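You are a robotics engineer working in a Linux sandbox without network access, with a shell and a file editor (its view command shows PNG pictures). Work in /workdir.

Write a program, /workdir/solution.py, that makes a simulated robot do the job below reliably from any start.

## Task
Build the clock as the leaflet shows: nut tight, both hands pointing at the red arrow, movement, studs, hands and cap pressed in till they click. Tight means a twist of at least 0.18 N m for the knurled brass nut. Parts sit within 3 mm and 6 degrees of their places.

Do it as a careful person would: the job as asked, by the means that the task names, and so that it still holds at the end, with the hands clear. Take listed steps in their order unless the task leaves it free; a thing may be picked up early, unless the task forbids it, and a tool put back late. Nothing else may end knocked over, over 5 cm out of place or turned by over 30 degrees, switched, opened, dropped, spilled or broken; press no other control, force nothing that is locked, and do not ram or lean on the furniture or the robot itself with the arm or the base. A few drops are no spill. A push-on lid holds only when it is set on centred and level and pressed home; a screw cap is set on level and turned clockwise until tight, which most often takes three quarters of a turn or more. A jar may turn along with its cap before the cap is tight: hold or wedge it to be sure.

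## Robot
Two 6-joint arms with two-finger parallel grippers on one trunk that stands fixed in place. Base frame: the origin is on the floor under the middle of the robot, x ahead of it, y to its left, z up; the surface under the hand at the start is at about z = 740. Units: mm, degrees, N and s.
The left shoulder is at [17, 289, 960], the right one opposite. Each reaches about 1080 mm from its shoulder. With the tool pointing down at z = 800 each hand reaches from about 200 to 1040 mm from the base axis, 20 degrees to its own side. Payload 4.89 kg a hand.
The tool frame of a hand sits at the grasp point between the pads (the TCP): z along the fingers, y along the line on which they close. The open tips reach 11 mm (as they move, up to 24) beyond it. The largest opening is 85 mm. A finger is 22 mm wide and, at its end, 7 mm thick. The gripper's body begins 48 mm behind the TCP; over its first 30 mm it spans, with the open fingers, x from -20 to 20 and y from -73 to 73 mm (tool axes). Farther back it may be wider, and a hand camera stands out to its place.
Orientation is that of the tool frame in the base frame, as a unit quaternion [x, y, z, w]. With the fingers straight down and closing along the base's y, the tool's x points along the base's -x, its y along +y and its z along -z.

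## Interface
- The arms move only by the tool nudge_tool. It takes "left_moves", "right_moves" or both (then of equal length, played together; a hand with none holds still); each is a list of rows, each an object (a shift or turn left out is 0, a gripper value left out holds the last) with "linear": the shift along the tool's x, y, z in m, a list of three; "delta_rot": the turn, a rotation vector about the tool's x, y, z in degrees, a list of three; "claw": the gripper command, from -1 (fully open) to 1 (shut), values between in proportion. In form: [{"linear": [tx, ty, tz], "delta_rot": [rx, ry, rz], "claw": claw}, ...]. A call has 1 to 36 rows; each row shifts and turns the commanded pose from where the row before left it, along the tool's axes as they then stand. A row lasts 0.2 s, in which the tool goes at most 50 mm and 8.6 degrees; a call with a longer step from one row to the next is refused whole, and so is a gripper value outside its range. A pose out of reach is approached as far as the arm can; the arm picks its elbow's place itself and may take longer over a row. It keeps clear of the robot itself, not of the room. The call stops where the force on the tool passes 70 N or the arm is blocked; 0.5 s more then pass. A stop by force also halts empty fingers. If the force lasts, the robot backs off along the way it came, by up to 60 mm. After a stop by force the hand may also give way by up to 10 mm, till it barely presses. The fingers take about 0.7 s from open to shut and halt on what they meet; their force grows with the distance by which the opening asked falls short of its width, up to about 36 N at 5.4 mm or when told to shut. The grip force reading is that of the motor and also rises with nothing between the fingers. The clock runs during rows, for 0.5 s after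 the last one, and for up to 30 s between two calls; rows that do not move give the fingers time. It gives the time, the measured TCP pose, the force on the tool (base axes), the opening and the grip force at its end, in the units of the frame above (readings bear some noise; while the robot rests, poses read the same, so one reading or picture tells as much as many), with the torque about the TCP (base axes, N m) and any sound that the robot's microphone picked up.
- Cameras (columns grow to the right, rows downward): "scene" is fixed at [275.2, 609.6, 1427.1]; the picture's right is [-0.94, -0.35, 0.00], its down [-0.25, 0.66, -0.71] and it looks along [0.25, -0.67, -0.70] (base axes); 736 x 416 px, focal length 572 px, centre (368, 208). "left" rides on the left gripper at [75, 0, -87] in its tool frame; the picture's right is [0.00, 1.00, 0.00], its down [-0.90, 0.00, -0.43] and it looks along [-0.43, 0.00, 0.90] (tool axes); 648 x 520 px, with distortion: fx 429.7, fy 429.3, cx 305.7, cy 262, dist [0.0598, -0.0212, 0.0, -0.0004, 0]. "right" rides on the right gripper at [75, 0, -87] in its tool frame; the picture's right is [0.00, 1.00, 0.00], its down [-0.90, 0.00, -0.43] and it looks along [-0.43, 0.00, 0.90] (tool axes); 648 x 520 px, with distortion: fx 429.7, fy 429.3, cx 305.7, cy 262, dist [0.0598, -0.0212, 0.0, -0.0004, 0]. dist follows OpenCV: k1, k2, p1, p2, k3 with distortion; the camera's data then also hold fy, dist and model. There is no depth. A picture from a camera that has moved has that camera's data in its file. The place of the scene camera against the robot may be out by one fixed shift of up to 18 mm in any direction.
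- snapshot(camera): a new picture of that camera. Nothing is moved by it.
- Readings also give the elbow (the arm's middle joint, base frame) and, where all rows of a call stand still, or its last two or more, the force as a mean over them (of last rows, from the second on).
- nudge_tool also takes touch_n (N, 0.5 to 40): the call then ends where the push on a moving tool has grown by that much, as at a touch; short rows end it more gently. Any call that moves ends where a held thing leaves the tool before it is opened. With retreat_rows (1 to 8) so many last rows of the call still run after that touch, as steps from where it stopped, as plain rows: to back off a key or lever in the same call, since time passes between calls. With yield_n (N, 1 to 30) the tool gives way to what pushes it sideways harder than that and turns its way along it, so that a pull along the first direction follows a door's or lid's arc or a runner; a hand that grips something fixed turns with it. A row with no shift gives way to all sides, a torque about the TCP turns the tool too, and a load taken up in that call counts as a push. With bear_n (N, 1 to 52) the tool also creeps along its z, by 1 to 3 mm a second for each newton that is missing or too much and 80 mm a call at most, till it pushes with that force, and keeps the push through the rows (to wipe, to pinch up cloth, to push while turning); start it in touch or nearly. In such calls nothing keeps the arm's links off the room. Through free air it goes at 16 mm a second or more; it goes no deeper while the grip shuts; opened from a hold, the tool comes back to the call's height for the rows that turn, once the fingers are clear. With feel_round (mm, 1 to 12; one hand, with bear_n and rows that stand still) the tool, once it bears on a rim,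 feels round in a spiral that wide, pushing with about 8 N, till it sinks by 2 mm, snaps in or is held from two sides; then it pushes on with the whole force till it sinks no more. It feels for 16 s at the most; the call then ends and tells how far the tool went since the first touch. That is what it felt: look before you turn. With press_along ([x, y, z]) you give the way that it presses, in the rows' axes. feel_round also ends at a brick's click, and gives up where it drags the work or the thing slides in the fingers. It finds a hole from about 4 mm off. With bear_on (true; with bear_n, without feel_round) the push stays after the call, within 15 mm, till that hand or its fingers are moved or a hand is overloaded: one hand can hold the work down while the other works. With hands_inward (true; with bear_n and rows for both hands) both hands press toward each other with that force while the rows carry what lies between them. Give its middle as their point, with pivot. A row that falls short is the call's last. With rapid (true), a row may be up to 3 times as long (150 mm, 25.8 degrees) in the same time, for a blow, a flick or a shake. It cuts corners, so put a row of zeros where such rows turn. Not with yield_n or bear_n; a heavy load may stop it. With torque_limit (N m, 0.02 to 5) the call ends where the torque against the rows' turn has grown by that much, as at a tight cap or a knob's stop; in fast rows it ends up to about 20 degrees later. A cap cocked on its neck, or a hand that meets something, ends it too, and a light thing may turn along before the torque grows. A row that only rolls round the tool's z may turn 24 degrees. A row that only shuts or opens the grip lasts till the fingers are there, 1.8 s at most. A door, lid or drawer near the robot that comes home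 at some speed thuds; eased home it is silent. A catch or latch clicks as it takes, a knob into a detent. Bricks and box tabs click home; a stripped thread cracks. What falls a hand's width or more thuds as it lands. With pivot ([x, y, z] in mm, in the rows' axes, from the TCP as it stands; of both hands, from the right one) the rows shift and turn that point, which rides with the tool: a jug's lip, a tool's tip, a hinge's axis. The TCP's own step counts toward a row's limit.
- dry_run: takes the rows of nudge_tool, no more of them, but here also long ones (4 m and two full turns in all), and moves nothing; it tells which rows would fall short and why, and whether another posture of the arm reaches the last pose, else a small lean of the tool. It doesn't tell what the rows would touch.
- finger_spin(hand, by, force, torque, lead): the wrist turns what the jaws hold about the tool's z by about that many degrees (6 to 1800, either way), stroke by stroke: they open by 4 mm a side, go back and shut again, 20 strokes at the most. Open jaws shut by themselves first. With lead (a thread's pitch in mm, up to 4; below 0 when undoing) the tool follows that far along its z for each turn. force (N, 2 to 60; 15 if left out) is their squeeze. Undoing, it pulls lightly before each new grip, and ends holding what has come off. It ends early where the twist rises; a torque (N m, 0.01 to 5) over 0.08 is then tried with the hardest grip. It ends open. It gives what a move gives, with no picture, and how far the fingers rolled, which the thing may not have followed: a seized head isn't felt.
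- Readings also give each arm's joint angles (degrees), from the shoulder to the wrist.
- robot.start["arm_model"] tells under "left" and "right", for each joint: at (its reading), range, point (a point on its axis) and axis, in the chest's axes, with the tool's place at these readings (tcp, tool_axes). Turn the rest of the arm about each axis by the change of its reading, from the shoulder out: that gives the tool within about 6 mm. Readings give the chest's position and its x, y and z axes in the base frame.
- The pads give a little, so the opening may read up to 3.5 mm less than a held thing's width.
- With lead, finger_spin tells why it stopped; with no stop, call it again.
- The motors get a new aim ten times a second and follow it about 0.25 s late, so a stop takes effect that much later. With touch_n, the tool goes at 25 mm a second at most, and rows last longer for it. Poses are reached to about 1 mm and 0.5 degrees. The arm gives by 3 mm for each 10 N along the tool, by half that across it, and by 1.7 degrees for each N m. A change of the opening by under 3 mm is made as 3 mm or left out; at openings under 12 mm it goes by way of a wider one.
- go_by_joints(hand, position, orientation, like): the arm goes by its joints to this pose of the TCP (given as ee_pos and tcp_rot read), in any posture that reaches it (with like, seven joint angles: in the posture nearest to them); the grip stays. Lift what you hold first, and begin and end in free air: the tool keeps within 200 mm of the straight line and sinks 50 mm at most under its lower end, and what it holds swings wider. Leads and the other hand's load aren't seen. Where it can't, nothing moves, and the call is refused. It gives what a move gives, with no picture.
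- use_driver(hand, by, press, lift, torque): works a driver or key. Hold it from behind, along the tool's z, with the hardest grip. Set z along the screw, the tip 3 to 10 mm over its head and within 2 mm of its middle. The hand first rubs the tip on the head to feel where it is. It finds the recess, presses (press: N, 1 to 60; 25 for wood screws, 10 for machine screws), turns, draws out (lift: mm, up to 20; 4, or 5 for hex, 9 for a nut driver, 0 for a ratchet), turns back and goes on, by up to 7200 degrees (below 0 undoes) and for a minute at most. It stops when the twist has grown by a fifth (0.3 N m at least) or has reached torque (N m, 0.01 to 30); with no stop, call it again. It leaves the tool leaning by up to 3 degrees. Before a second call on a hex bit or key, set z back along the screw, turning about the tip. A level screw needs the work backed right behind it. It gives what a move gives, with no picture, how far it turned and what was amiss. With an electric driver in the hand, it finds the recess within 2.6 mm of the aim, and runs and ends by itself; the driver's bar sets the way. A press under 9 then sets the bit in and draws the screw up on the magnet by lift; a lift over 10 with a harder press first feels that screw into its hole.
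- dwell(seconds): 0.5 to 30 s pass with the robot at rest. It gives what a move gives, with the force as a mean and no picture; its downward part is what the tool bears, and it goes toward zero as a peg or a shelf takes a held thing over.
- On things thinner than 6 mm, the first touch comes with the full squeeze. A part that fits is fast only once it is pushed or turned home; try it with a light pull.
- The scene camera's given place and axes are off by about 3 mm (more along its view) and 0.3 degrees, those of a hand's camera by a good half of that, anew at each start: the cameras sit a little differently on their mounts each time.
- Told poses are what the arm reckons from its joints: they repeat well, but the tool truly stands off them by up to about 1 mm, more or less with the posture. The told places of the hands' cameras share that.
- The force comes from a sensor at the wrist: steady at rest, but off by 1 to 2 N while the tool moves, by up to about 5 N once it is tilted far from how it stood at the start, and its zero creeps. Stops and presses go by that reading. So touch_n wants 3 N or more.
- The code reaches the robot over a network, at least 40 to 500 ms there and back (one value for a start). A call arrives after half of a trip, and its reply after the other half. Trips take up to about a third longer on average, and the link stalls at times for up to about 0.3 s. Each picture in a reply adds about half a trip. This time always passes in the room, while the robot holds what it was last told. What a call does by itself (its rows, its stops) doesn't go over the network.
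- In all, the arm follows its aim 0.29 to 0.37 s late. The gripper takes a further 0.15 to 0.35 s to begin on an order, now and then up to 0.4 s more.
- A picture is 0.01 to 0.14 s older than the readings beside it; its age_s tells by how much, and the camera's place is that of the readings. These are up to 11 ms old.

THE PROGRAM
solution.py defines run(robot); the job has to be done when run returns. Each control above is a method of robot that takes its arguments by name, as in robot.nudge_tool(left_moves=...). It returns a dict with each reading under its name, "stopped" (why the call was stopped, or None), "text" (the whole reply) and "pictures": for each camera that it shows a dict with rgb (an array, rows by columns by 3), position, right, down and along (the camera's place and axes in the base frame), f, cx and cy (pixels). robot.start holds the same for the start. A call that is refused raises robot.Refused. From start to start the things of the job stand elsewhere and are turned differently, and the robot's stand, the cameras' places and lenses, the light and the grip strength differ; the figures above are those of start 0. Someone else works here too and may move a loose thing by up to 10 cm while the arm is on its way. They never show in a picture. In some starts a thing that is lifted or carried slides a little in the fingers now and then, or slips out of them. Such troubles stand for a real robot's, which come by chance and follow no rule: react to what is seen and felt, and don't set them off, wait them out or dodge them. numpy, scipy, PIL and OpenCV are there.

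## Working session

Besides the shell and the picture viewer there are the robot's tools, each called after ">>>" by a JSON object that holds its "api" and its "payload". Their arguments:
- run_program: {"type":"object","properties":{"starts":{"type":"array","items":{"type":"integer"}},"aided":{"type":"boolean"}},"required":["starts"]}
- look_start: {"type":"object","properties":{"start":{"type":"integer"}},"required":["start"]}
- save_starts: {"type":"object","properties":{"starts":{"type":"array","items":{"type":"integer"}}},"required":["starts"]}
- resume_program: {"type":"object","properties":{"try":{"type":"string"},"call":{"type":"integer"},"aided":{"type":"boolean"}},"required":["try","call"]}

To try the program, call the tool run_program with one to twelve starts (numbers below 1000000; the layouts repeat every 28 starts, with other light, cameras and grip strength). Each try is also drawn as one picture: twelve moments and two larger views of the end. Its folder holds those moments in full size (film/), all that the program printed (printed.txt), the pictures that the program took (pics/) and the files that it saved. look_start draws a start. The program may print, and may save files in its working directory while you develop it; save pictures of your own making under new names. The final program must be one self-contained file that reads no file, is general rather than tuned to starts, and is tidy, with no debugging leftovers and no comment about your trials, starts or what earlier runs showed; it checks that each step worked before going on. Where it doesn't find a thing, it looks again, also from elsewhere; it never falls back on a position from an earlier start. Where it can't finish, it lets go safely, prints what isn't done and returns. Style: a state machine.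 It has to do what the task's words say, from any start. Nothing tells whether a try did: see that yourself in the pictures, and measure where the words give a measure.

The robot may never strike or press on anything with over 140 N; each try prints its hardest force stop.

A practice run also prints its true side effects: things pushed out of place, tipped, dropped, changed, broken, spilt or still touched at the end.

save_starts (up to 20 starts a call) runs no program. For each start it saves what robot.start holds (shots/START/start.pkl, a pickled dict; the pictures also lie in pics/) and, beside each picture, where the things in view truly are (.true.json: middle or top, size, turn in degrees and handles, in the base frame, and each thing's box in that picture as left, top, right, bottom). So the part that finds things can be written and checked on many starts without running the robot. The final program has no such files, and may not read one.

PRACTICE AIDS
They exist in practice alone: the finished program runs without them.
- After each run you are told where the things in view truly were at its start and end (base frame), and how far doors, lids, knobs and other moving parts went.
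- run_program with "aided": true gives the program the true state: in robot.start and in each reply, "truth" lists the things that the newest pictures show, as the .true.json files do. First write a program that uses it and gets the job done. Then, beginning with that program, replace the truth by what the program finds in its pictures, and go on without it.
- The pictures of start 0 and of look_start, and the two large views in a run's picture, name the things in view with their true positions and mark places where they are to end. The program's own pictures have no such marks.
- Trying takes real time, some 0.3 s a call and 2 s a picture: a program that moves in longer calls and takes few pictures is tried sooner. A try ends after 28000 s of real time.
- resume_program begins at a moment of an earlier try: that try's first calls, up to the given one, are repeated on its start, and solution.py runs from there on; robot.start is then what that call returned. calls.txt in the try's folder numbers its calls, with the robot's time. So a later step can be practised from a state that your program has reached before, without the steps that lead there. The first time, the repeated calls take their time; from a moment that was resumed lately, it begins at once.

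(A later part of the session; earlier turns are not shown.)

```bash
cd /workdir; cat src/a_geometry.py src/b_vision.py
```

```text
"""Builds the resin clock in the order of its leaflet.

Lengths are in mm and angles in degrees, in the base frame unless said otherwise.
A pose is a 4 x 4 matrix. A part's z axis points up when it sits in the clock,
and its x axis then points at the dial's red arrow.
"""
import itertools
from collections import namedtuple
from dataclasses import dataclass
from enum import Enum, auto
from functools import cached_property, lru_cache

import cv2
import numpy as np
from scipy.optimize import least_squares
from scipy.spatial import ConvexHull
from scipy.spatial.transform import Rotation

X, Y, Z = np.eye(3)
TABLE = 740.0
HANDS = ("left", "right")
SIDE = {"left": 1.0, "right": -1.0}
OTHER = {"left": "right", "right": "left"}


# ---------------------------------------------------------------- geometry

def unit(v):
    return np.asarray(v, float) / np.linalg.norm(v)


def turn(axis, degrees):
    return cv2.Rodrigues(np.asarray(axis, float) * np.radians(degrees))[0]


def turn_vector(matrix):
    return Rotation.from_matrix(matrix).as_rotvec(degrees=True)


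def angle_between(a, b):
    return float(np.degrees(np.arccos(np.clip(unit(a) @ unit(b), -1, 1))))


def wrapped(degrees):
    return (degrees + 180.0) % 360.0 - 180.0


def heading(degrees):
    return np.array([np.cos(np.radians(degrees)), np.sin(np.radians(degrees)), 0.0])


def bearing(v):
    return float(np.degrees(np.arctan2(v[1], v[0])))


def frame(z, x):
    """The axes with this z, and with x as near to the given one as can be."""
    z = unit(z)
    x = unit(x - z * (z @ x))
    return np.column_stack([x, np.cross(z, x), z])


def pose(position=(0, 0, 0), axes=None):
    out = np.eye(4)
    out[:3, 3] = position
    if axes is not None:
        out[:3, :3] = axes
    return out


def shifted(at, by):
    return pose(at[:3, 3] + by, at[:3, :3])


def carry(at, points):
    return np.asarray(points, float) @ at[:3, :3].T + at[:3, 3]


def inverse(at):
    return pose(-at[:3, :3].T @ at[:3, 3], at[:3, :3].T)


def level_distance(a, b):
    return float(np.hypot(a[0] - b[0], a[1] - b[1]))


def laid_on(own, seen, weights):
    """The pose on the table that brings its own points nearest to the places where they are seen."""
    own, seen = (np.array([complex(*point[:2]) for point in points]) for points in (own, seen))
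    own_middle, seen_middle = np.average(own, weights=weights), np.average(seen, weights=weights)
    angle = np.angle(np.sum(weights * (seen - seen_middle) * np.conj(own - own_middle)))
    origin = seen_middle - own_middle * np.exp(1j * angle)
    return pose((origin.real, origin.imag, TABLE), turn(Z, np.degrees(angle)))


def lathe(*profile, sides=32):
    """Corner points of a convex turned piece with this (radius, z) profile."""
    a = np.linspace(0, 2 * np.pi, sides, endpoint=False)
    return np.vstack([np.column_stack([r * np.cos(a), r * np.sin(a), np.full(sides, z)])
                      for r, z in profile])


def prism(outline, *levels):
    return np.array([(x, y, z) for z in levels for x, y in outline], float)


def block(xs, ys, zs):
    return np.array(list(itertools.product(xs, ys, zs)), float)


def face_planes(points):
    equations = ConvexHull(points).equations
    return equations[np.unique(equations.round(2), axis=0, return_index=True)[1]]


class Solid:
    """A convex body that may stand in the way of the fingers or of a camera."""

    def __init__(self, points):
        self.points = points
        self.low, self.high = points.min(0), points.max(0)

    @cached_property
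    def faces(self):
        return face_planes(self.points)

    @cached_property
    def column(self):
        """The faces of the body together with all the room under it."""
        return face_planes(np.vstack([self.points, self.points * (1, 1, 0)]))

    def clearance(self, points, enough):
        """How far the nearest point stays from the body and the room under it, up to enough."""
        near = (points < self.high + enough).all(1) & (points[:, :2] > self.low[:2] - enough).all(1)
        if not near.any():
            return enough
        return min(enough, float((points[near] @ self.column[:, :3].T + self.column[:, 3]).max(1).min()))

    def crossed(self, eye, ends):
        """Which of the lines from the eye to the ends pass through the body."""
        at_eye = self.faces[:, :3] @ eye + self.faces[:, 3]
        rates = (ends - eye) @ self.faces[:, :3].T
        shares = -at_eye / np.where(rates == 0, 1e-9, rates)
        return np.where(rates < 0, shares, 0).max(1) < np.where(rates >= 0, shares, 1).min(1).clip(max=1)


def clearance(points, solids, enough):
    return min([enough, points[:, 2].min() - TABLE] + [solid.clearance(points, enough) for solid in solids])


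# ---------------------------------------------------------------- the kit

DIAL_RADIUS, DIAL_HEIGHT = 95.0, 16.0
HOLE_RING, HOLE_CHAMFER = 77.0, 1.2
HEAD, PIN = 12.0, 8.0
CASE_OUTLINE = [(18, -6), (18, 6), (6, 18), (-14, 18), (-18, 14), (-18, -14), (-14, -18), (6, -18)]


@dataclass(frozen=True, eq=False)
class Kind:
    """One sort of part. Its levels are taken along its own z axis."""
    name: str
    colour: str
    pieces: tuple           # convex, the main one first
    width: float            # of the round piece that it is set in by
    tips: tuple             # levels on it that the finger tips may reach, the best first
    seat: float             # its level over the dial's foot in the finished clock
    straddle: float         # the opening at which the finger tips bear on its top
    handle: float = None    # the level up to which a hand covers it that passes it on
    pin: float = 0.0
    clicks: bool = True
    keyed: bool = False

    @cached_property
    def points(self):
        return np.vstack(self.pieces)

    @cached_property
    def top(self):
        return float(self.pieces[0][:, 2].max())

    @cached_property
    def middle(self):
        return self.top / 2

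    @cached_property
    def radius(self):
        return float(np.hypot(*self.pieces[0][:, :2].T).max())

    @cached_property
    def size(self):
        return float(np.linalg.norm(self.points - Z * self.middle, axis=1).max())


def stud(name, colour, width, pin):
    r, p = width / 2, pin / 2
    pieces = (lathe((r - 0.3, 0), (r, 0.4), (r, HEAD - 1.5), (r - 1.2, HEAD), sides=24),
              lathe((p, 0), (p, 0.8 - PIN), (p - 0.7, -PIN), sides=16))
    return Kind(name, colour, pieces, width, (2.5,), DIAL_HEIGHT, 0.0, handle=-1.5, pin=pin)


def clock_hand(name, width, blade, length, seat, straddle):
    tip = [(length - blade / 2 + blade / 2 * np.cos(a), blade / 2 * np.sin(a))
           for a in np.linspace(-np.pi / 2, np.pi / 2, 9)]
    pieces = (lathe((width / 2, 0), (width / 2, 7), sides=24),
              prism([(0, blade / 2), (0, -blade / 2)] + tip, 3, 7))
    return Kind(name, "dark", pieces, width, (1.0,), seat, straddle, keyed=True)


MOVEMENT = Kind("movement", "works",
                (prism(CASE_OUTLINE, 0.2, 16), lathe((4.4, 16), (4.4, 32), sides=16),
                 lathe((2.1, 39.5), (2.1, 52), sides=12)),
                9.0, (19.0,), 7.0, 14.0, handle=14.0, keyed=True)
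COVER = Kind("cover", "yellow", (lathe((28.5, 0), (28.5, 9.2), (27.7, 10), sides=48),),
             57.0, (2.5,), 17.0, 24.0, clicks=False)
WASHER = Kind("washer", "steel", (lathe((12, 0), (12, 3)),), 24.0, (-3.0, 0.7), 27.0, 14.0, clicks=False)
NUT = Kind("nut", "brass", (lathe((14, 0), (14, 8)),), 28.0, (1.5,), 30.0, 16.0, clicks=False)
TEAL = stud("teal stud", "teal", 21.0, 8.6)
ORANGE = stud("orange stud", "orange", 15.6, 6.3)
HOUR = clock_hand("hour hand", 17.0, 10.0, 45.5, 38.5, 10.0)
MINUTE = clock_hand("minute hand", 14.2, 8.0, 66.0, 46.5, 7.0)
CAP = Kind("cap", "red", (lathe((7.8, 0), (7.8, 11.5), (6.6, 13), sides=24),),
           15.6, (2.0,), 53.5, 0.0, handle=5.0)
KINDS = (COVER, MOVEMENT, TEAL, ORANGE, CAP, NUT, HOUR, MINUTE, WASHER)


@dataclass(eq=False)
class Part:
    kind: Kind
    pose: np.ndarray
    misfit: float = 0.0

    @property
    def middle(self):
        return carry(self.pose, Z * self.kind.middle)

    @property
    def axis(self):
        return self.pose[:3, 2]

    @property
    def tilt(self):
        return angle_between(self.axis, Z)

    @property
    def points(self):
        return carry(self.pose, self.kind.points)

    @property
    def pieces(self):
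        return [carry(self.pose, piece) for piece in self.kind.pieces]

    @cached_property
    def solids(self):
        return [Solid(piece) for piece in self.pieces]


def hole_places(dial):
    """The twelve stud holes at the dial's top, clockwise from the arrow."""
    return carry(dial, [HOLE_RING * heading(-30 * k) + DIAL_HEIGHT * Z for k in range(12)])


def hole_kind(k):
    return TEAL if k % 3 == 0 else ORANGE


class Step(namedtuple("Step", "kind hole", defaults=(None,))):
    """One part of the leaflet: on the spindle, or in a stud hole."""

    def seat(self, dial):
        place = 0 * Z if self.hole is None else HOLE_RING * heading(-30 * self.hole)
        return dial @ pose(place + self.kind.seat * Z)

    def __str__(self):
        return self.kind.name + ("" if self.hole is None else f" at {self.hole or 12} o'clock")


LEAFLET = ([Step(kind) for kind in (MOVEMENT, COVER, WASHER, NUT)]
           + [Step(kind, k) for kind in (TEAL, ORANGE) for k in range(12) if hole_kind(k) is kind]
           + [Step(kind) for kind in (HOUR, MINUTE, CAP)])


# ---------------------------------------------------------------- the gripper

CAMERA_PLACE, CAMERA_AXIS = np.array([75.0, 0.0, -87.0]), unit([-0.43, 0.0, 0.9])
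FINGER_HALF_WIDTH = 11.0
FULL_GAP = 85.0


def tip_reach(gap):
    """How far the finger tips stand beyond the TCP at this opening."""
    return float(np.sqrt(57.15 ** 2 - (gap / 2 - 6) ** 2) - 32.85)


def finger_pieces(gap):
    """Convex pieces that cover the fingers, in tool axes; each has its far face's corners first."""
    tip, g = tip_reach(gap), gap / 2

    def face(half_width, inner, outer, z):
        return block((-half_width, half_width), (inner, outer), (z,))

    pad = np.vstack([face(11, g, g + 7.2, tip), face(11, g, g + 7.2, tip - 38)])
    back = np.vstack([face(8, g + 5, g + 14.5, tip - 4), face(14, g + 1, g + 20, tip - 36)])
    links = np.vstack([face(14, g + 1, g + 42, tip - 36), face(20, min(g, 8), 80, -52)])
    return [piece * (1, sign, 1) for sign in (1, -1) for piece in (pad, back, links)]


def skin(corners, counts):
    """A net of points on the faces of a piece with eight corners."""
    shares = np.array(list(itertools.product(*(np.linspace(0, 1, n) for n in counts))))
    shares = shares[((shares == 0) | (shares == 1)).any(1)]
    weights = [np.prod(np.where(corner, shares, 1 - shares), axis=1) for corner in block(*[(0, 1)] * 3)]
    return np.transpose(weights) @ corners


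@lru_cache(maxsize=None)
def gripper_points(gap):
    """Points on the fingers, the gripper's body and its camera, in tool axes."""
    fingers = [skin(piece, counts) for piece, counts in zip(finger_pieces(gap), [(7, 7, 2), (7, 5, 3), (3, 3, 6)] * 2)]
    camera = skin(block((-25, 25), (-28, 28), (-25, 22)) + CAMERA_PLACE, (4, 4, 3))
    return np.vstack(fingers + [camera, lathe((42, -75), (45, -120), (50, -180), sides=12)])


def tool_axes(yaw, lean=0.0):
    """Fingers down, the camera behind them as seen along the yaw, the tips leaning ahead."""
    return turn(Z, yaw) @ turn(Y, -lean) @ np.diag([-1.0, 1.0, -1.0])


# ---------------------------------------------------------------- pictures

def log_colours(rgb):
    """Redness, yellowness and lightness of each pixel; the first two don't change in shade."""
    r, g, b = np.moveaxis(np.log(rgb + 4.0), -1, 0)
    return np.stack([r - g, g - b, g])


def least(*terms):
    return np.minimum.reduce(terms)


def darkness(red, yellow, light):
    return least(-0.42 - light - red, -0.45 - 0.35 * (light + red) - 2.2 * yellow, 0.25 - np.abs(red + 0.15))


# Each rule is positive on its colour; the arguments are taken against the table's wood.
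COLOURS = {
    "teal": lambda red, yellow, light: -0.40 - red,
    "orange": lambda red, yellow, light: least(red - 0.25, yellow + 0.07, 0.22 + 0.55 * red - yellow),
    "red": lambda red, yellow, light: least(red - 0.42, 0.02 - yellow + 0.08 * red),
    "yellow": lambda red, yellow, light: least(yellow - 0.15, 0.05 + 0.6 * yellow - red),
    "brass": lambda red, yellow, light: least(yellow - 0.22, 0.6 * yellow - 0.05 - red),
    "steel": lambda red, yellow, light: least(-0.10 - yellow - 0.5 * red, red + 0.35, light + 0.9),
    "pale": lambda red, yellow, light: least(-0.15 - yellow, red + 0.35, light + 0.55),
    "wood": lambda red, yellow, light: least(0.1 - np.abs(red), 0.13 - np.abs(yellow), light + 0.45),
    "hole": lambda red, yellow, light: -0.8 - light,
    "dark": darkness,
    "works": lambda red, yellow, light: np.maximum(darkness(red, yellow, light),
                                                   least(yellow - 0.2, 0.9 * yellow - red)),
}


def fill_holes(mask, largest):
    for contour in cv2.findContours(mask, cv2.RETR_LIST, cv2.CHAIN_APPROX_SIMPLE)[0]:
        if 0 < cv2.contourArea(contour, True) < largest:
            cv2.drawContours(mask, [contour], -1, 1, -1)
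    return mask


class View:
    """One picture of a hand's camera, freed of distortion, with the place it was taken from."""

    def __init__(self, picture, hand, tool, gap, wood=None):
        self.hand, self.tool, self.gap = hand, tool, gap
        self.lens = np.array([[picture["f"], 0, picture["cx"]],
                              [0, picture["fy"], picture["cy"]], [0, 0, 1.0]])
        rgb = cv2.undistort(np.ascontiguousarray(picture["rgb"]), self.lens,
                            np.array(picture["dist"], float))
        self.rgb = cv2.GaussianBlur(rgb.astype(np.float32), (0, 0), 0.7)
        self.told = pose(picture["position"], frame(np.array(picture["along"], float),
                                                    np.array(picture["right"], float)))
        self.correct(np.zeros(6))
        self.logs = log_colours(self.rgb)
        self.wood = np.median(self.logs[:, self.clear_pixels(8)], axis=1) if wood is None else wood
        self.scores = {}

    def correct(self, fix):
        """Applies the error of the camera's mount: a shift in tool axes and a turn of its own."""
        self.position = self.told[:3, 3] + self.tool[:3, :3] @ fix[:3]
        self.axes = self.told[:3, :3] @ turn(fix[3:], 1.0)
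        self.matrix = self.lens @ self.axes.T

    def clear_pixels(self, margin):
        """The pixels that lie within the picture and that the fingers don't cover."""
        frame_ = np.ones(self.rgb.shape[:2], np.uint8)
        frame_[8:-8, 9:-9] = 0
        return (frame_ | self.paint([carry(self.tool, piece) for piece in finger_pieces(self.gap)], margin)) == 0

    @cached_property
    def clear(self):
        return self.clear_pixels(4)

    def project(self, points):
        p = (np.asarray(points, float) - self.position) @ self.matrix.T
        return p[..., :2] / np.maximum(p[..., 2:], 1.0)

    def on_level(self, pixel, z):
        ray = np.linalg.solve(self.matrix, [pixel[0], pixel[1], 1.0])
        return self.position + ray * (z - self.position[2]) / min(ray[2], -0.05)

    def pixel_size(self, point):
        return max(float((point - self.position) @ self.axes[:, 2]), 1.0) / self.lens[0, 0]

    def sample(self, image, points):
        u, v = np.moveaxis(np.rint(self.project(points)).astype(int), -1, 0)
        return image[np.clip(v, 0, image.shape[0] - 1), np.clip(u, 0, image.shape[1] - 1)]

    def sees(self, points):
        return self.sample(self.clear, points)

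    def paint(self, pieces, margin):
        """The pixels that these convex pieces cover, and so many more round them."""
        canvas = np.zeros(self.rgb.shape[:2], np.uint8)
        for piece in pieces:
            hull = cv2.convexHull(np.clip(self.project(piece), -4000, 4000).astype(np.float32))
            cv2.fillConvexPoly(canvas, np.rint(hull * 16).astype(np.int32), 1, shift=4)
        return cv2.dilate(canvas, np.ones((2 * margin + 1,) * 2, np.uint8))

    def score(self, colour):
        if colour not in self.scores:
            against_wood = self.logs - self.wood[:, None, None]
            self.scores[colour] = COLOURS[colour](*against_wood).astype(np.float32)
        return self.scores[colour]

    def mask(self, colour):
        return ((self.score(colour) > 0) & self.clear).astype(np.uint8)

    def flatten(self, image, corner, size, step):
        """The image as it lies on the level of corner, with columns along x and rows along y."""
        to_pixels = self.matrix @ np.column_stack([X * step, Y * step, corner - self.position])
        return cv2.warpPerspective(image, to_pixels, size, flags=cv2.INTER_LINEAR | cv2.WARP_INVERSE_MAP)

    def blobs(self, colour, z):
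        """Place on level z and area of each patch of this colour."""
        mask = cv2.morphologyEx(self.mask(colour), cv2.MORPH_OPEN, np.ones((3, 3), np.uint8))
        for contour in cv2.findContours(mask, cv2.RETR_CCOMP, cv2.CHAIN_APPROX_NONE)[0]:
            m = cv2.moments(contour)
            if m["m00"] > 12 and cv2.contourArea(contour, True) < 0:
                place = self.on_level((m["m10"] / m["m00"], m["m01"] / m["m00"]), z)
                yield place, (m["m00"] + 0.5 * len(contour)) * self.pixel_size(place) ** 2

    def spots(self, kind):
        """The pixels at the middles of whole patches that have the colour, girth and length of this kind."""
        step = self.pixel_size(self.on_level(self.lens[:2, 2], TABLE))
        mask = fill_holes(cv2.medianBlur(self.mask(kind.colour), 3), 400 / step ** 2)
        depth = cv2.GaussianBlur(cv2.distanceTransform(mask, cv2.DIST_L2, 5), (0, 0), 1.5 / step)
        narrowest = kind.radius * (0.25 if kind is MOVEMENT else 0.45)
        peaks = depth >= cv2.dilate(depth, np.ones((2 * int(narrowest / step) + 3,) * 2, np.uint8))
        length = np.ptp(kind.points, axis=0).max()
        shortest, longest = (0.85, 1.16) if kind in (HOUR, MINUTE) else (0.6, 2.6 if kind.pin else 1.6)
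        cut_off = cv2.dilate(1 - self.clear.astype(np.uint8), np.ones((5, 5), np.uint8)) > 0
        count, labels, boxes, _ = cv2.connectedComponentsWithStats(mask)
        for label in range(1, count):
            x, y, w, h, area = boxes[label]
            patch = labels[y:y + h, x:x + w] == label
            if area * step ** 2 < narrowest ** 2 or cut_off[y:y + h, x:x + w][patch].any():
                continue
            hull = cv2.convexHull(cv2.findNonZero(patch.astype(np.uint8)))[:, 0] + (x, y)
            rim = np.float32([self.on_level(pixel, TABLE + 12)[:2] for pixel in hull])
            inner = depth[y:y + h, x:x + w] * patch
            girth = inner.max() * self.pixel_size(self.on_level((x + w / 2, y + h / 2), TABLE + 12))
            if narrowest < girth < 1.35 * kind.radius and shortest < 2 * cv2.minEnclosingCircle(rim)[1] / length < longest:
                tops = peaks[y:y + h, x:x + w] & (inner >= (0.75 if kind.pin else 1.0) * inner.max())
                yield from cv2.connectedComponentsWithStats(tops.astype(np.uint8))[3][1:] + (x, y)


def coverage(views, colour, corner, size, step):
    """For a grid on the level of corner: how many views show the colour there, and how many see it."""
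    return (sum(view.flatten(view.mask(colour).astype(np.float32), corner, size, step) for view in views),
            sum(view.flatten(view.clear.astype(np.float32), corner, size, step) for view in views))


# ---------------------------------------------------------------- fitting outlines

class EdgeMap:
    """Signed distance in mm to the edge of a colour, in the piece of a view round a point.

    The edge can't be seen behind the solids, nor next to the alike pieces, which have its colour.
    """

    def __init__(self, view, kind, point, solids=(), alike=()):
        reach = kind.size + 14
        self.view, self.step = view, view.pixel_size(point)
        bundle = point + np.vstack([0 * Z, reach * np.eye(3), -reach * np.eye(3)])
        self.solids = [solid for solid in solids if solid.crossed(view.position, bundle).any()
                       or solid.clearance(point[None], 2 * reach) < 2 * reach]
        self.blurred = view.paint(alike, 3) > 0
        half = int(min(reach / self.step * 1.3, 330)) + 6
        self.zoom = 3 if half < 60 else 2
        self.corner = np.rint(view.project(point)) - half
        window = np.array([[1 / self.zoom, 0, self.corner[0]], [0, 1 / self.zoom, self.corner[1]]])
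        score = cv2.warpAffine(view.score(kind.colour), window, (2 * half * self.zoom,) * 2,
                               flags=cv2.INTER_LINEAR | cv2.WARP_INVERSE_MAP, borderValue=-1)
        mask = fill_holes(cv2.medianBlur((score > 0).astype(np.uint8), 5), 150 / (self.step / self.zoom) ** 2)
        outside = cv2.distanceTransform(1 - mask, cv2.DIST_L2, 5)
        inside = cv2.distanceTransform(mask, cv2.DIST_L2, 5)
        signed = np.clip(np.where(mask > 0, 0.5 - inside, outside - 0.5), -500, 500)
        self.field = cv2.GaussianBlur((signed * self.step / self.zoom).astype(np.float32), (0, 0), 1.0)

    def hidden(self, points):
        eye = self.view.position
        just_before = points + (eye - points) * 2.0 / np.linalg.norm(eye - points, axis=1, keepdims=True)
        return np.any([self.view.sample(self.blurred, points)]
                      + [solid.crossed(eye, just_before) for solid in self.solids], axis=0)

    def distance(self, points):
        at = ((self.view.project(points) - self.corner) * self.zoom).astype(np.float32)
        return cv2.remap(self.field, at[..., 0], at[..., 1], cv2.INTER_LINEAR,
                         borderMode=cv2.BORDER_REPLICATE).astype(float)


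def outline(view, pieces, spacing):
    """Points of the pieces that lie on their joint outline in the view."""
    hulls, rims = [], []
    for piece in pieces:
        pixels = view.project(piece)
        order = cv2.convexHull(pixels.astype(np.float32), returnPoints=False).ravel()
        ring = np.append(order, order[0])
        edges = np.diff(pixels[ring], axis=0)
        lengths = np.hypot(*edges.T) + 1e-9
        run = np.append(0, np.cumsum(lengths))
        marks = np.linspace(0, run[-1], max(8, int(run[-1] / spacing)), endpoint=False)
        rims.append(np.column_stack([np.interp(marks, run, piece[ring, i]) for i in range(3)]))
        normals = np.column_stack([edges[:, 1], -edges[:, 0]]) / lengths[:, None]
        hulls.append((normals, (normals * pixels[order]).sum(1)))
    kept = []
    for i, rim in enumerate(rims):
        pixels, free = view.project(rim), np.ones(len(rim), bool)
        for j, (normals, offsets) in enumerate(hulls):
            if j != i:
                free &= (pixels @ normals.T - offsets).max(1) > 0.5
        kept.append(rim[free])
    return np.vstack(kept)


def moved_by(at, pivot, change):
    """The pose shifted by change[:3] and turned about the pivot by change[3:]."""
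    spin = turn(change[3:], 1.0)
    return pose(pivot + change[:3] + spin @ (at[:3, 3] - pivot), spin @ at[:3, :3])


def freedoms(shifts=(), turns=()):
    """Rows of six numbers: the shifts and turns by which a part is likely to be out."""
    return np.array([np.r_[s, 0, 0, 0] for s in shifts] + [np.r_[0, 0, 0, t] for t in turns])


def fit_outline(part, maps, freedom, rounds=10):
    """Moves the part till its outline lies on the edges in the maps, which blur may have swollen a little.

    The result's misfit runs from 0 (all of the outline found) to 1 (none of it).
    """
    kind, pivot = part.kind, part.middle
    probes = 0.3 / (np.linalg.norm(freedom[:, :3], axis=1) + np.linalg.norm(freedom[:, 3:], axis=1) * kind.size / 57)
    amounts, swell = np.zeros(len(freedom)), 0.0
    for i in range(rounds + 1):
        at = moved_by(part.pose, pivot, amounts @ freedom)
        pieces = Part(kind, at).pieces
        nearby = [np.eye(4)] + [moved_by(part.pose, pivot, amounts @ freedom + row * probe) @ inverse(at)
                                for row, probe in zip(freedom, probes) if i < rounds]
        found, widths, in_view = [], [], 0
        for edges in maps:
            points = outline(edges.view, pieces, max(1.5, kind.size / 24 / edges.step))
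            points = points[edges.view.sees(points)]
            in_view += len(points)
            points = points[~edges.hidden(points)]
            if len(points):
                found.append(edges.distance(np.stack([carry(near, points) for near in nearby])))
                widths.append(np.full(len(points), 0.3 + 0.5 * edges.step))
        if sum(map(len, widths)) < 10:
            return Part(kind, at, 1.0)
        found, widths = np.hstack(found), np.concatenate(widths)
        errors = found[0] + swell * widths
        if i == rounds:
            loose = 2 * widths if rounds else 6 * widths
            missed = np.sum(errors ** 2 / (errors ** 2 + loose ** 2)) + 0.4 * (in_view - len(errors))
            return Part(kind, at, float(missed / in_view + 0.05 * swell ** 2))
        slopes = np.column_stack([(found[1:] - found[0]).T / probes, widths])
        soft = widths * max(1.0, 6.0 * 0.7 ** i)
        weights = 1 / (1 + (errors / soft) ** 2) / (3 * widths) ** 2
        stiffness = np.append(np.ones(len(amounts)), 4.0)
        system = slopes.T @ (slopes * weights[:, None]) + np.diag(stiffness)
        change = np.linalg.solve(system, slopes.T @ (errors * weights) + stiffness * np.append(amounts, swell))
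        amounts, swell = amounts - change[:-1], float(np.clip(swell - change[-1], -1, 1))


def resting_axes(kind):
    """The ways in which a part of this kind may rest, each as a list of axes that differ by their turn."""
    def tipped(tilt, step, rolls=(0,)):
        return [turn(Z, a) @ turn(Y, tilt) @ turn(Z, roll) for a in range(0, 360, step) for roll in rolls]

    if kind is MOVEMENT:
        return [tipped(0, 15)] + [tipped(90, 20, (roll,)) for roll in (0, 90, 180, 270, 45, -45)]
    if kind.keyed:
        return [tipped(0, 10)]
    if kind.pin:
        return [tipped(0, 360), tipped(180, 360), tipped(92, 30), tipped(58, 30)]
    return [tipped(0, 360)] + ([tipped(90, 30)] if kind is CAP else [])


def fit_resting(kind, view, pixel, levels, maps):
    """The pose that best explains the maps, for a part that shows at the pixel and rests on one of the levels."""
    slide = [8 * X, 8 * Y, (1.0 if len(maps) > 1 else 0.2) * Z]
    fits = []
    for ways in resting_axes(kind):
        depth = -((kind.points - Z * kind.middle) @ ways[0][2]).min()
        heights = [level + depth for level in levels]
        if kind.pin and ways[0][2, 2] > 0.99:
            heights += [level + kind.middle for level in levels if level > TABLE]
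        for height in heights:
            middle = view.on_level(pixel, height)
            guesses = [Part(kind, pose(middle - axes[:, 2] * kind.middle, axes)) for axes in ways]
            guesses.sort(key=lambda guess: fit_outline(guess, maps, freedoms(slide), 0).misfit)
            for guess in guesses[:1 + len(ways) // 8]:
                turns = [25 * Z] if len(ways) > 1 else []
                fits.append(fit_outline(guess, maps, freedoms(slide, turns), 8))
    return min(fits, key=lambda fit: fit.misfit)
```

```bash
cd /workdir; cat src/c_dial.py src/d_bench.py
```

```text
# ---------------------------------------------------------------- the dial

DIAL = lathe((DIAL_RADIUS, 0), (DIAL_RADIUS, DIAL_HEIGHT), sides=48)
ARROW_RING = 48.5
ARROW = prism([(ARROW_RING + 13, 0), (ARROW_RING - 7, 9), (ARROW_RING - 7, -9)], DIAL_HEIGHT)


def hole_sightings(view, dial, slack=4.0):
    """The stud holes that show empty in the view, as {number: pixel of the hole's middle}."""
    step, found = 0.2, {}
    for k, place in enumerate(hole_places(dial) - HOLE_CHAMFER * Z):
        radius = hole_kind(k).pin / 2 + 0.15
        half = radius + slack + 1
        corner, n = place - half * (X + Y), int(2 * half / step)
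        if not view.sees([place + (radius + 1) * heading(a) for a in range(0, 360, 60)]).all():
            continue
        patch = view.flatten(view.rgb, corner, (n, n), step)[..., 0]
        low, high = np.percentile(patch, [2, 70])
        if low > 0.62 * high:
            continue
        dark = (patch < (low + high) / 2).astype(np.uint8)
        _, _, stats, centres = cv2.connectedComponentsWithStats(dark)
        for (x, y, w, h, area), centre in zip(stats[1:], centres[1:]):
            whole = x > 0 and y > 0 and x + w < n and y + h < n
            round_ = abs(w - h) * step < 1.2 and area > 0.7 * w * h
            if whole and round_ and abs(np.sqrt(area / np.pi) * step - radius) < 0.5:
                found[k] = view.project(corner + step * np.r_[centre, 0])
    return found


def rim_sightings(view, dial, slack=6.0):
    """Pixels of the dial's upper edge, where it stands against the table."""
    top = carry(dial, DIAL_HEIGHT * Z)
    radii = np.arange(DIAL_RADIUS - slack, DIAL_RADIUS + slack, 0.25)
    pixels = []
    for a in range(0, 360, 4):
        line = top + radii[:, None] * heading(a)
        if (view.position - line[0]) @ heading(a) > 0 or not view.sees(line[::8]).all():
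            continue
        at = view.project(line).astype(np.float32)[None]
        score = cv2.remap(view.score("pale"), at[..., 0], at[..., 1], cv2.INTER_LINEAR)[0]
        pale = np.flatnonzero(score > 0)
        if len(pale) > 6 and pale[-1] < len(radii) - 4 and len(pale) == pale[-1] + 1:
            pixels.append(at[0, pale[-1]] / 2 + at[0, pale[-1] + 1] / 2)
    return pixels


def arrow_bearing(views, top, otherwise):
    """The way from the dial's middle to its red arrow, where that shows."""
    bearings = [bearing(place - top) for view in views for place, area in view.blobs("red", top[2])
                if abs(level_distance(place, top) - ARROW_RING) < 7 and 85 < area < 220]
    if not bearings:
        return otherwise
    return bearings[0] + float(np.median(wrapped(np.array(bearings) - bearings[0])))


def stud_sightings(view, dial, filled, slack):
    """The studs that show in the filled holes, as {number: pixel of the hole's middle}."""
    found = {}
    for k in filled:
        part = Part(hole_kind(k), Step(hole_kind(k), k).seat(dial))
        if view.sees(part.points).all():
            edges = EdgeMap(view, part.kind, part.middle, [Solid(carry(dial, DIAL))])
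            part = fit_outline(part, [edges], freedoms([slack * X, slack * Y]), 6)
            if part.misfit < 0.35:
                found[k] = view.project(part.pose[:3, 3] - HOLE_CHAMFER * Z)
    return found


def refine_dial(dial, views, filled=(), slack=4.0):
    """The dial's pose from its holes, studs and rim, or None if it doesn't show within slack of there."""
    holes = [(view, k, pixel, spread) for view in views
             for found, spread in ((hole_sightings(view, dial, slack), 0.15),
                                   (stud_sightings(view, dial, filled, slack), 0.5))
             for k, pixel in found.items()]
    rim = [(view, pixel) for view in views for pixel in rim_sightings(view, dial, slack + 2)]
    if len(holes) < 2 and len(rim) < 10:
        return None
    rim_from = np.array([view.position for view, _ in rim]).reshape(-1, 3)
    rim_rays = np.array([view.on_level(pixel, TABLE) for view, pixel in rim]).reshape(-1, 3) - rim_from
    spreads = np.array([spread for *_, spread in holes for _ in "xy"] + [0.8] * len(rim))

    def placed(x):
        return pose([dial[0, 3] + x[0], dial[1, 3] + x[1], TABLE + x[2]], turn(Z, x[3]) @ dial[:3, :3])

    def errors(x):
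        at = placed(x)
        places = hole_places(at) - HOLE_CHAMFER * Z
        of_holes = [(view.on_level(pixel, places[k, 2]) - places[k])[:2] for view, k, pixel, _ in holes]
        points = rim_from + rim_rays * ((at[2, 3] + DIAL_HEIGHT - rim_from[:, 2]) / rim_rays[:, 2])[:, None]
        of_rim = np.hypot(*(points - at[:3, 3])[:, :2].T) - DIAL_RADIUS + 0.35
        return np.r_[np.concatenate(of_holes + [of_rim]) / spreads, x / (8.0, 8.0, 0.5, 3.0)]

    start = least_squares(errors, np.zeros(4), loss="soft_l1").x
    result = least_squares(errors, start, loss="cauchy")
    return placed(result.x) if np.median(np.abs(result.fun[:-4]) * spreads) < 0.3 * slack else None


def find_dial(views, filled=(), old_way=None):
    """Searches the table for a pale disc with bare wood round it and a red arrow on it."""
    corner, size, step = np.array([200.0, -600.0, TABLE + DIAL_HEIGHT]), (225, 300), 4.0
    pale, seen = coverage(views, "pale", corner, size, step)
    radius = np.hypot(*np.mgrid[-28:29, -28:29]) * step
    disc, ring = (radius > 30) & (radius < DIAL_RADIUS - 2), (radius > DIAL_RADIUS + 3) & (radius < 112)
    kernel = (disc / disc.sum() - ring / ring.sum()).astype(np.float32)
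    match = cv2.filter2D((pale + 0.05) / (seen + 0.1), -1, kernel)
    for _ in range(3):
        row, column = np.unravel_index(np.argmax(match), match.shape)
        if match[row, column] < 0.4:
            break
        cv2.circle(match, (int(column), int(row)), 12, 0, -1)
        dial = pose(corner + step * np.array([column, row, 0]) - DIAL_HEIGHT * Z)
        for _ in range(2):
            way = arrow_bearing(views, carry(dial, DIAL_HEIGHT * Z), old_way)
            dial = None if way is None else refine_dial(pose(dial[:3, 3], turn(Z, way)), views, filled, 8.0)
            if dial is None:
                break
        else:
            return dial
    return None


def mount_error(dial, views):
    """The error of a hand camera's given place and axes, from the dial's holes in several views."""
    sightings = [hole_sightings(view, dial, 7.0) for view in views]
    if sum(len(found) >= 5 for found in sightings) < 3:
        return None

    def errors(x):
        places = hole_places(pose(dial[:3, 3] * (1, 1, 0) + TABLE * Z + x[6:9], turn(Z, x[9]) @ dial[:3, :3]))
        out = [x[:6] / (3.0, 3.0, 3.0, 0.25, 0.25, 0.25), x[8:9] / 0.3]
        for view, found in zip(views, sightings):
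            view.correct(x[:6])
            out += [(view.project(places[k] - HOLE_CHAMFER * Z) - pixel) / 0.5 for k, pixel in found.items()]
        return np.concatenate(out)

    result = least_squares(errors, np.zeros(10), loss="soft_l1")
    return result.x[:6] if np.median(np.abs(result.fun)) < 1.0 else None


# ---------------------------------------------------------------- the table

RACK_HEIGHT, RACK_PITCH = 18.0, 42.0
RACK = block((-63, 63), (-42, 42), (0, RACK_HEIGHT))
RACK_HOLES = block((-RACK_PITCH, 0, RACK_PITCH), (-RACK_PITCH / 2, RACK_PITCH / 2), (RACK_HEIGHT,))
REST = [block((-42, 42), (-75, 75), (0, 12)),
        block((-32, -24), (-18, 70), (0, 16)), block((7, 15), (-18, 70), (0, 19))]
REST_PLACES = {HOUR: (-28.0, 50.5, 16.0), MINUTE: (-27.7, 5.7, 16.0), WASHER: (0.0, -52.0, 17.0)}
LEAFLET_SLOPE, LEAFLET_HEIGHT = 57.0, 260.0
GOOD_FIT = 0.5
LOOKALIKES = {MOVEMENT: (MOVEMENT, COVER), NUT: (NUT, COVER, MOVEMENT), WASHER: (WASHER, TEAL),
              HOUR: (HOUR, MOVEMENT), MINUTE: (MINUTE, HOUR, MOVEMENT)}


def rack_marks(views):
    """Places that may be holes of a rack, each with a weight: empty holes tell more than studs."""
    level = TABLE + RACK_HEIGHT
    marks = [(place, 1.0) for view in views for place, area in view.blobs("hole", level - 0.5) if 20 < area < 100]
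    return marks + [(view.on_level(pixel, level + HEAD / 2), 0.1)
                    for view in views for kind in (TEAL, ORANGE) for pixel in view.spots(kind)]


def match_rack(rack, marks):
    """The rack laid on the marks that lie at its holes, and how many of its holes have one."""
    places, weights = np.array([place[:2] for place, _ in marks]), np.array([weight for _, weight in marks])
    distances = np.linalg.norm(carry(rack, RACK_HOLES)[:, None, :2] - places, axis=2)
    holes, chosen = np.nonzero(distances < 4.5)
    if len(set(holes)) < 3:
        return rack, 0
    return laid_on(RACK_HOLES[holes], places[chosen], weights[chosen]), len(set(holes))


def find_racks(views):
    marks, places = rack_marks(views), []
    for place, _ in marks:
        if all(level_distance(place, other) > 4 for other in places):
            places.append(place)
    fits = [match_rack(laid_on(RACK_HOLES[[k, k + 1]], (a, b), np.ones(2)), marks)
            for a, b in itertools.combinations(places, 2) if abs(level_distance(a, b) - RACK_PITCH) < 3.5
            for k in (0, 2, 4)]
    racks = []
    for rack, count in sorted(fits, key=lambda fit: -fit[1]):
        if count >= 5 and all(level_distance(rack[:3, 3], other[:3, 3]) > 80 for other in racks):
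            racks.append(match_rack(rack, marks)[0])
    return racks


def find_leaflets(views, dial):
    """Wedges that stand for the pale boards behind the dial, which lean away from their feet."""
    corner, size, step = np.array([dial[0, 3] + DIAL_RADIUS + 25, -600.0, TABLE]), (130, 400), 3.0
    (pale, seen), (wood, _) = (coverage(views, colour, corner, size, step) for colour in ("pale", "wood"))
    board = (pale > 0.5 * seen + 0.1) & (cv2.blur(np.float32(wood > 0.5 * seen + 0.1), (25, 1), anchor=(0, 0)) < 0.25)
    rows = np.flatnonzero(board.any(1) & ~board[:, 0])
    fronts, wedges = board.argmax(1), []
    while len(rows) > 20:
        lines = [(slope, fronts[row] - slope * row) for row in rows[::3] for slope in np.linspace(-0.3, 0.3, 21)]
        on_line = max((rows[np.abs(np.polyval(line, rows) - fronts[rows]) < 1.6] for line in lines), key=len)
        on_line = max(np.split(on_line, np.flatnonzero(np.diff(on_line) > 25) + 1), key=len)
        if len(on_line) < 20:
            break
        ends = on_line[[0, -1]] + (-2, 2)
        foot = corner + step * np.column_stack([np.polyval(np.polyfit(on_line, fronts[on_line], 1), ends), ends, (0, 0)])
        back = foot + unit(np.cross(foot[1] - foot[0], Z)) * LEAFLET_HEIGHT / np.tan(np.radians(LEAFLET_SLOPE))
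        wedges.append(Solid(np.vstack([foot, back, back + LEAFLET_HEIGHT * Z])))
        rows = rows[(rows < ends[0]) | (rows > ends[1])]
    return wedges


class Bench:
    """What is known to stand on the table."""

    def __init__(self):
        self.dial, self.rest = None, None
        self.racks, self.leaflets, self.overview = [], [], []
        self.loose, self.mirages, self.done = [], [], []

    @property
    def filled(self):
        return [step.hole for step in self.done if step.hole is not None]

    def parts(self, without=()):
        built = [Part(step.kind, step.seat(self.dial)) for step in self.done if step not in without]
        return built + [part for part in self.loose if part not in without]

    def solids(self, without=()):
        boards = [carry(self.dial, DIAL)] + [carry(rack, RACK) for rack in self.racks]
        boards += [] if self.rest is None else [carry(self.rest, piece) for piece in REST]
        return ([Solid(board) for board in boards] + self.leaflets
                + [solid for part in self.parts(without) for solid in part.solids])

    def edge_maps(self, kind, point, views, without=()):
        solids = self.solids(without)
        alike = [piece for part in self.parts(without) if part.kind.colour == kind.colour for piece in part.pieces]
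        alike += [carry(self.dial, ARROW)] if kind is CAP else []
        return [EdgeMap(view, kind, point, solids, alike) for view in views]

    def fit_spot(self, kind, view, pixel, views, without=()):
        """The part of this kind that shows at the pixel, as it rests on the table or on something else."""
        levels = {TABLE, TABLE + REST_PLACES.get(kind, 0 * Z)[2]}
        for solid in self.solids(without):
            level = solid.high[2]
            broad = (solid.high - solid.low)[:2].max() > 35 and level < TABLE + 40
            if broad and solid.clearance(view.on_level(pixel, level + 6)[None] - 10 * Z, 9) < 9:
                levels.add(round(level))
        maps = self.edge_maps(kind, view.on_level(pixel, TABLE + 12), views, without)
        fit = fit_resting(kind, view, pixel, levels, maps)
        if fit.misfit > 0.2 and len(maps) > 1:
            askew = fit_outline(fit, maps, freedoms(4 * np.eye(3), 12 * np.eye(3)))
            if askew.misfit < fit.misfit - 0.1 and askew.points[:, 2].min() > TABLE - 2:
                return askew
        return fit

    def find_parts(self, kind, views):
        """All that looks like a loose part of this kind, the likeliest first."""
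        spots = [(view, pixel, view.on_level(pixel, TABLE + 12)) for view in views for pixel in view.spots(kind)]
        spots.sort(key=lambda spot: level_distance(spot[0].position, spot[2]))
        known, found, tried = [part for part in self.parts() if part.kind in LOOKALIKES.get(kind, (kind,))], [], []
        for view, pixel, place in spots:
            taken = self.leaflets + [solid for part in known + found for solid in part.solids]
            if (sum(level_distance(place, other) < 12 for other in tried) > 1 or not within_reach(place)
                    or any(solid.crossed(view.position, view.on_level(pixel, TABLE)[None])[0] for solid in taken)):
                continue
            tried.append(place)
            cross = place + kind.size * np.array([X, -X, Y, -Y])
            others = sorted((other for other in views if other.sees(cross).all()
                             and angle_between(other.position - place, view.position - place) > 12),
                            key=lambda other: np.linalg.norm(other.position - place))
            fit = self.fit_spot(kind, view, pixel, [view] + others[:1])
            if fit.misfit < GOOD_FIT and self.has_room_for(fit, found):
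                found.append(fit)
        return sorted(found, key=lambda part: part.misfit + 0.2 * sum(
            other.kind is kind and level_distance(other.middle, part.middle) < 12 for other in self.mirages))

    def has_room_for(self, part, others=()):
        return all(np.linalg.norm(part.middle - other.middle) > 9 for other in self.loose + list(others))

    def take_stock(self, views):
        """Finds the racks, the leaflet, the parts rest and the loose parts anew."""
        self.overview, self.loose = views, []
        self.racks, self.leaflets = find_racks(views), find_leaflets(views, self.dial)
        for kind in KINDS:
            needed = sum(step.kind is kind and step not in self.done for step in LEAFLET)
            self.loose += self.find_parts(kind, views)[:needed] if needed else []
        self.place_rest()

    def place_rest(self):
        """The parts rest is told by the hands and the washer that lie on it."""
        own, seen = [], []
        for part in self.loose:
            place = REST_PLACES.get(part.kind)
            if place and abs(part.pose[2, 3] - TABLE - place[2]) < 4:
                for along in (0 * X, 40 * X) if part.kind.keyed else (0 * X,):
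                    own.append(place + along)
                    seen.append(carry(part.pose, along))
        if len(own) > 1:
            rest = laid_on(own, seen, np.ones(len(own)))
            if np.abs(carry(rest, own) - seen)[:, :2].max() < 8:
                self.rest = rest

    def look_closer(self, part, views):
        """Fits a loose part anew in views that were taken of it, or forgets it where it has gone."""
        view = views[-1]
        spots = sorted(view.spots(part.kind), key=lambda pixel: np.linalg.norm(pixel - view.project(part.middle)))
        self.loose.remove(part)
        for pixel in spots[:2]:
            if level_distance(view.on_level(pixel, part.middle[2]), part.middle) < 30:
                fit = self.fit_spot(part.kind, view, pixel, views)
                if fit.misfit < GOOD_FIT and self.has_room_for(fit):
                    self.loose.append(fit)
                    return fit
        self.mirages.append(part)
        return None

    def adjust(self, part, views):
        """Corrects a loose part's pose by a little, and tells how well it suits the last view."""
        maps = self.edge_maps(part.kind, part.middle, views, [part])
        turns = [6 * Z] if part.kind.keyed or 20 < part.tilt < 160 else []
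        fit = fit_outline(part, maps, freedoms([3 * X, 3 * Y, (0.5 if len(maps) > 1 else 0.05) * Z], turns))
        fit.misfit = fit_outline(fit, maps[-1:], freedoms([0.01 * Z]), 1).misfit
        return fit

    def refresh(self, part, views):
        """Corrects the racks, the dial and the parts that stand near a part."""
        marks = rack_marks(views)
        self.racks = [match_rack(rack, marks)[0] if marks else rack for rack in self.racks]
        for i, other in enumerate(self.loose):
            if other is not part and level_distance(other.middle, part.middle) < other.kind.size + 45:
                fit = self.adjust(other, views)
                self.loose[i] = fit if fit.misfit < GOOD_FIT else other

    def is_bare(self, place, radius):
        """Whether the overview shows plain table all round the place."""
        points = place + np.array([r * radius * heading(a) for r in (0.3, 0.65, 1) for a in range(0, 360, 20)])
        wood = np.any([view.sees(points) & (view.sample(view.score("wood"), points) > 0)
                       for view in self.overview], axis=0)
        return wood.mean() > 0.93


def within_reach(place):
    return 250 < place[0] < 1020 and abs(place[1]) < 560
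```

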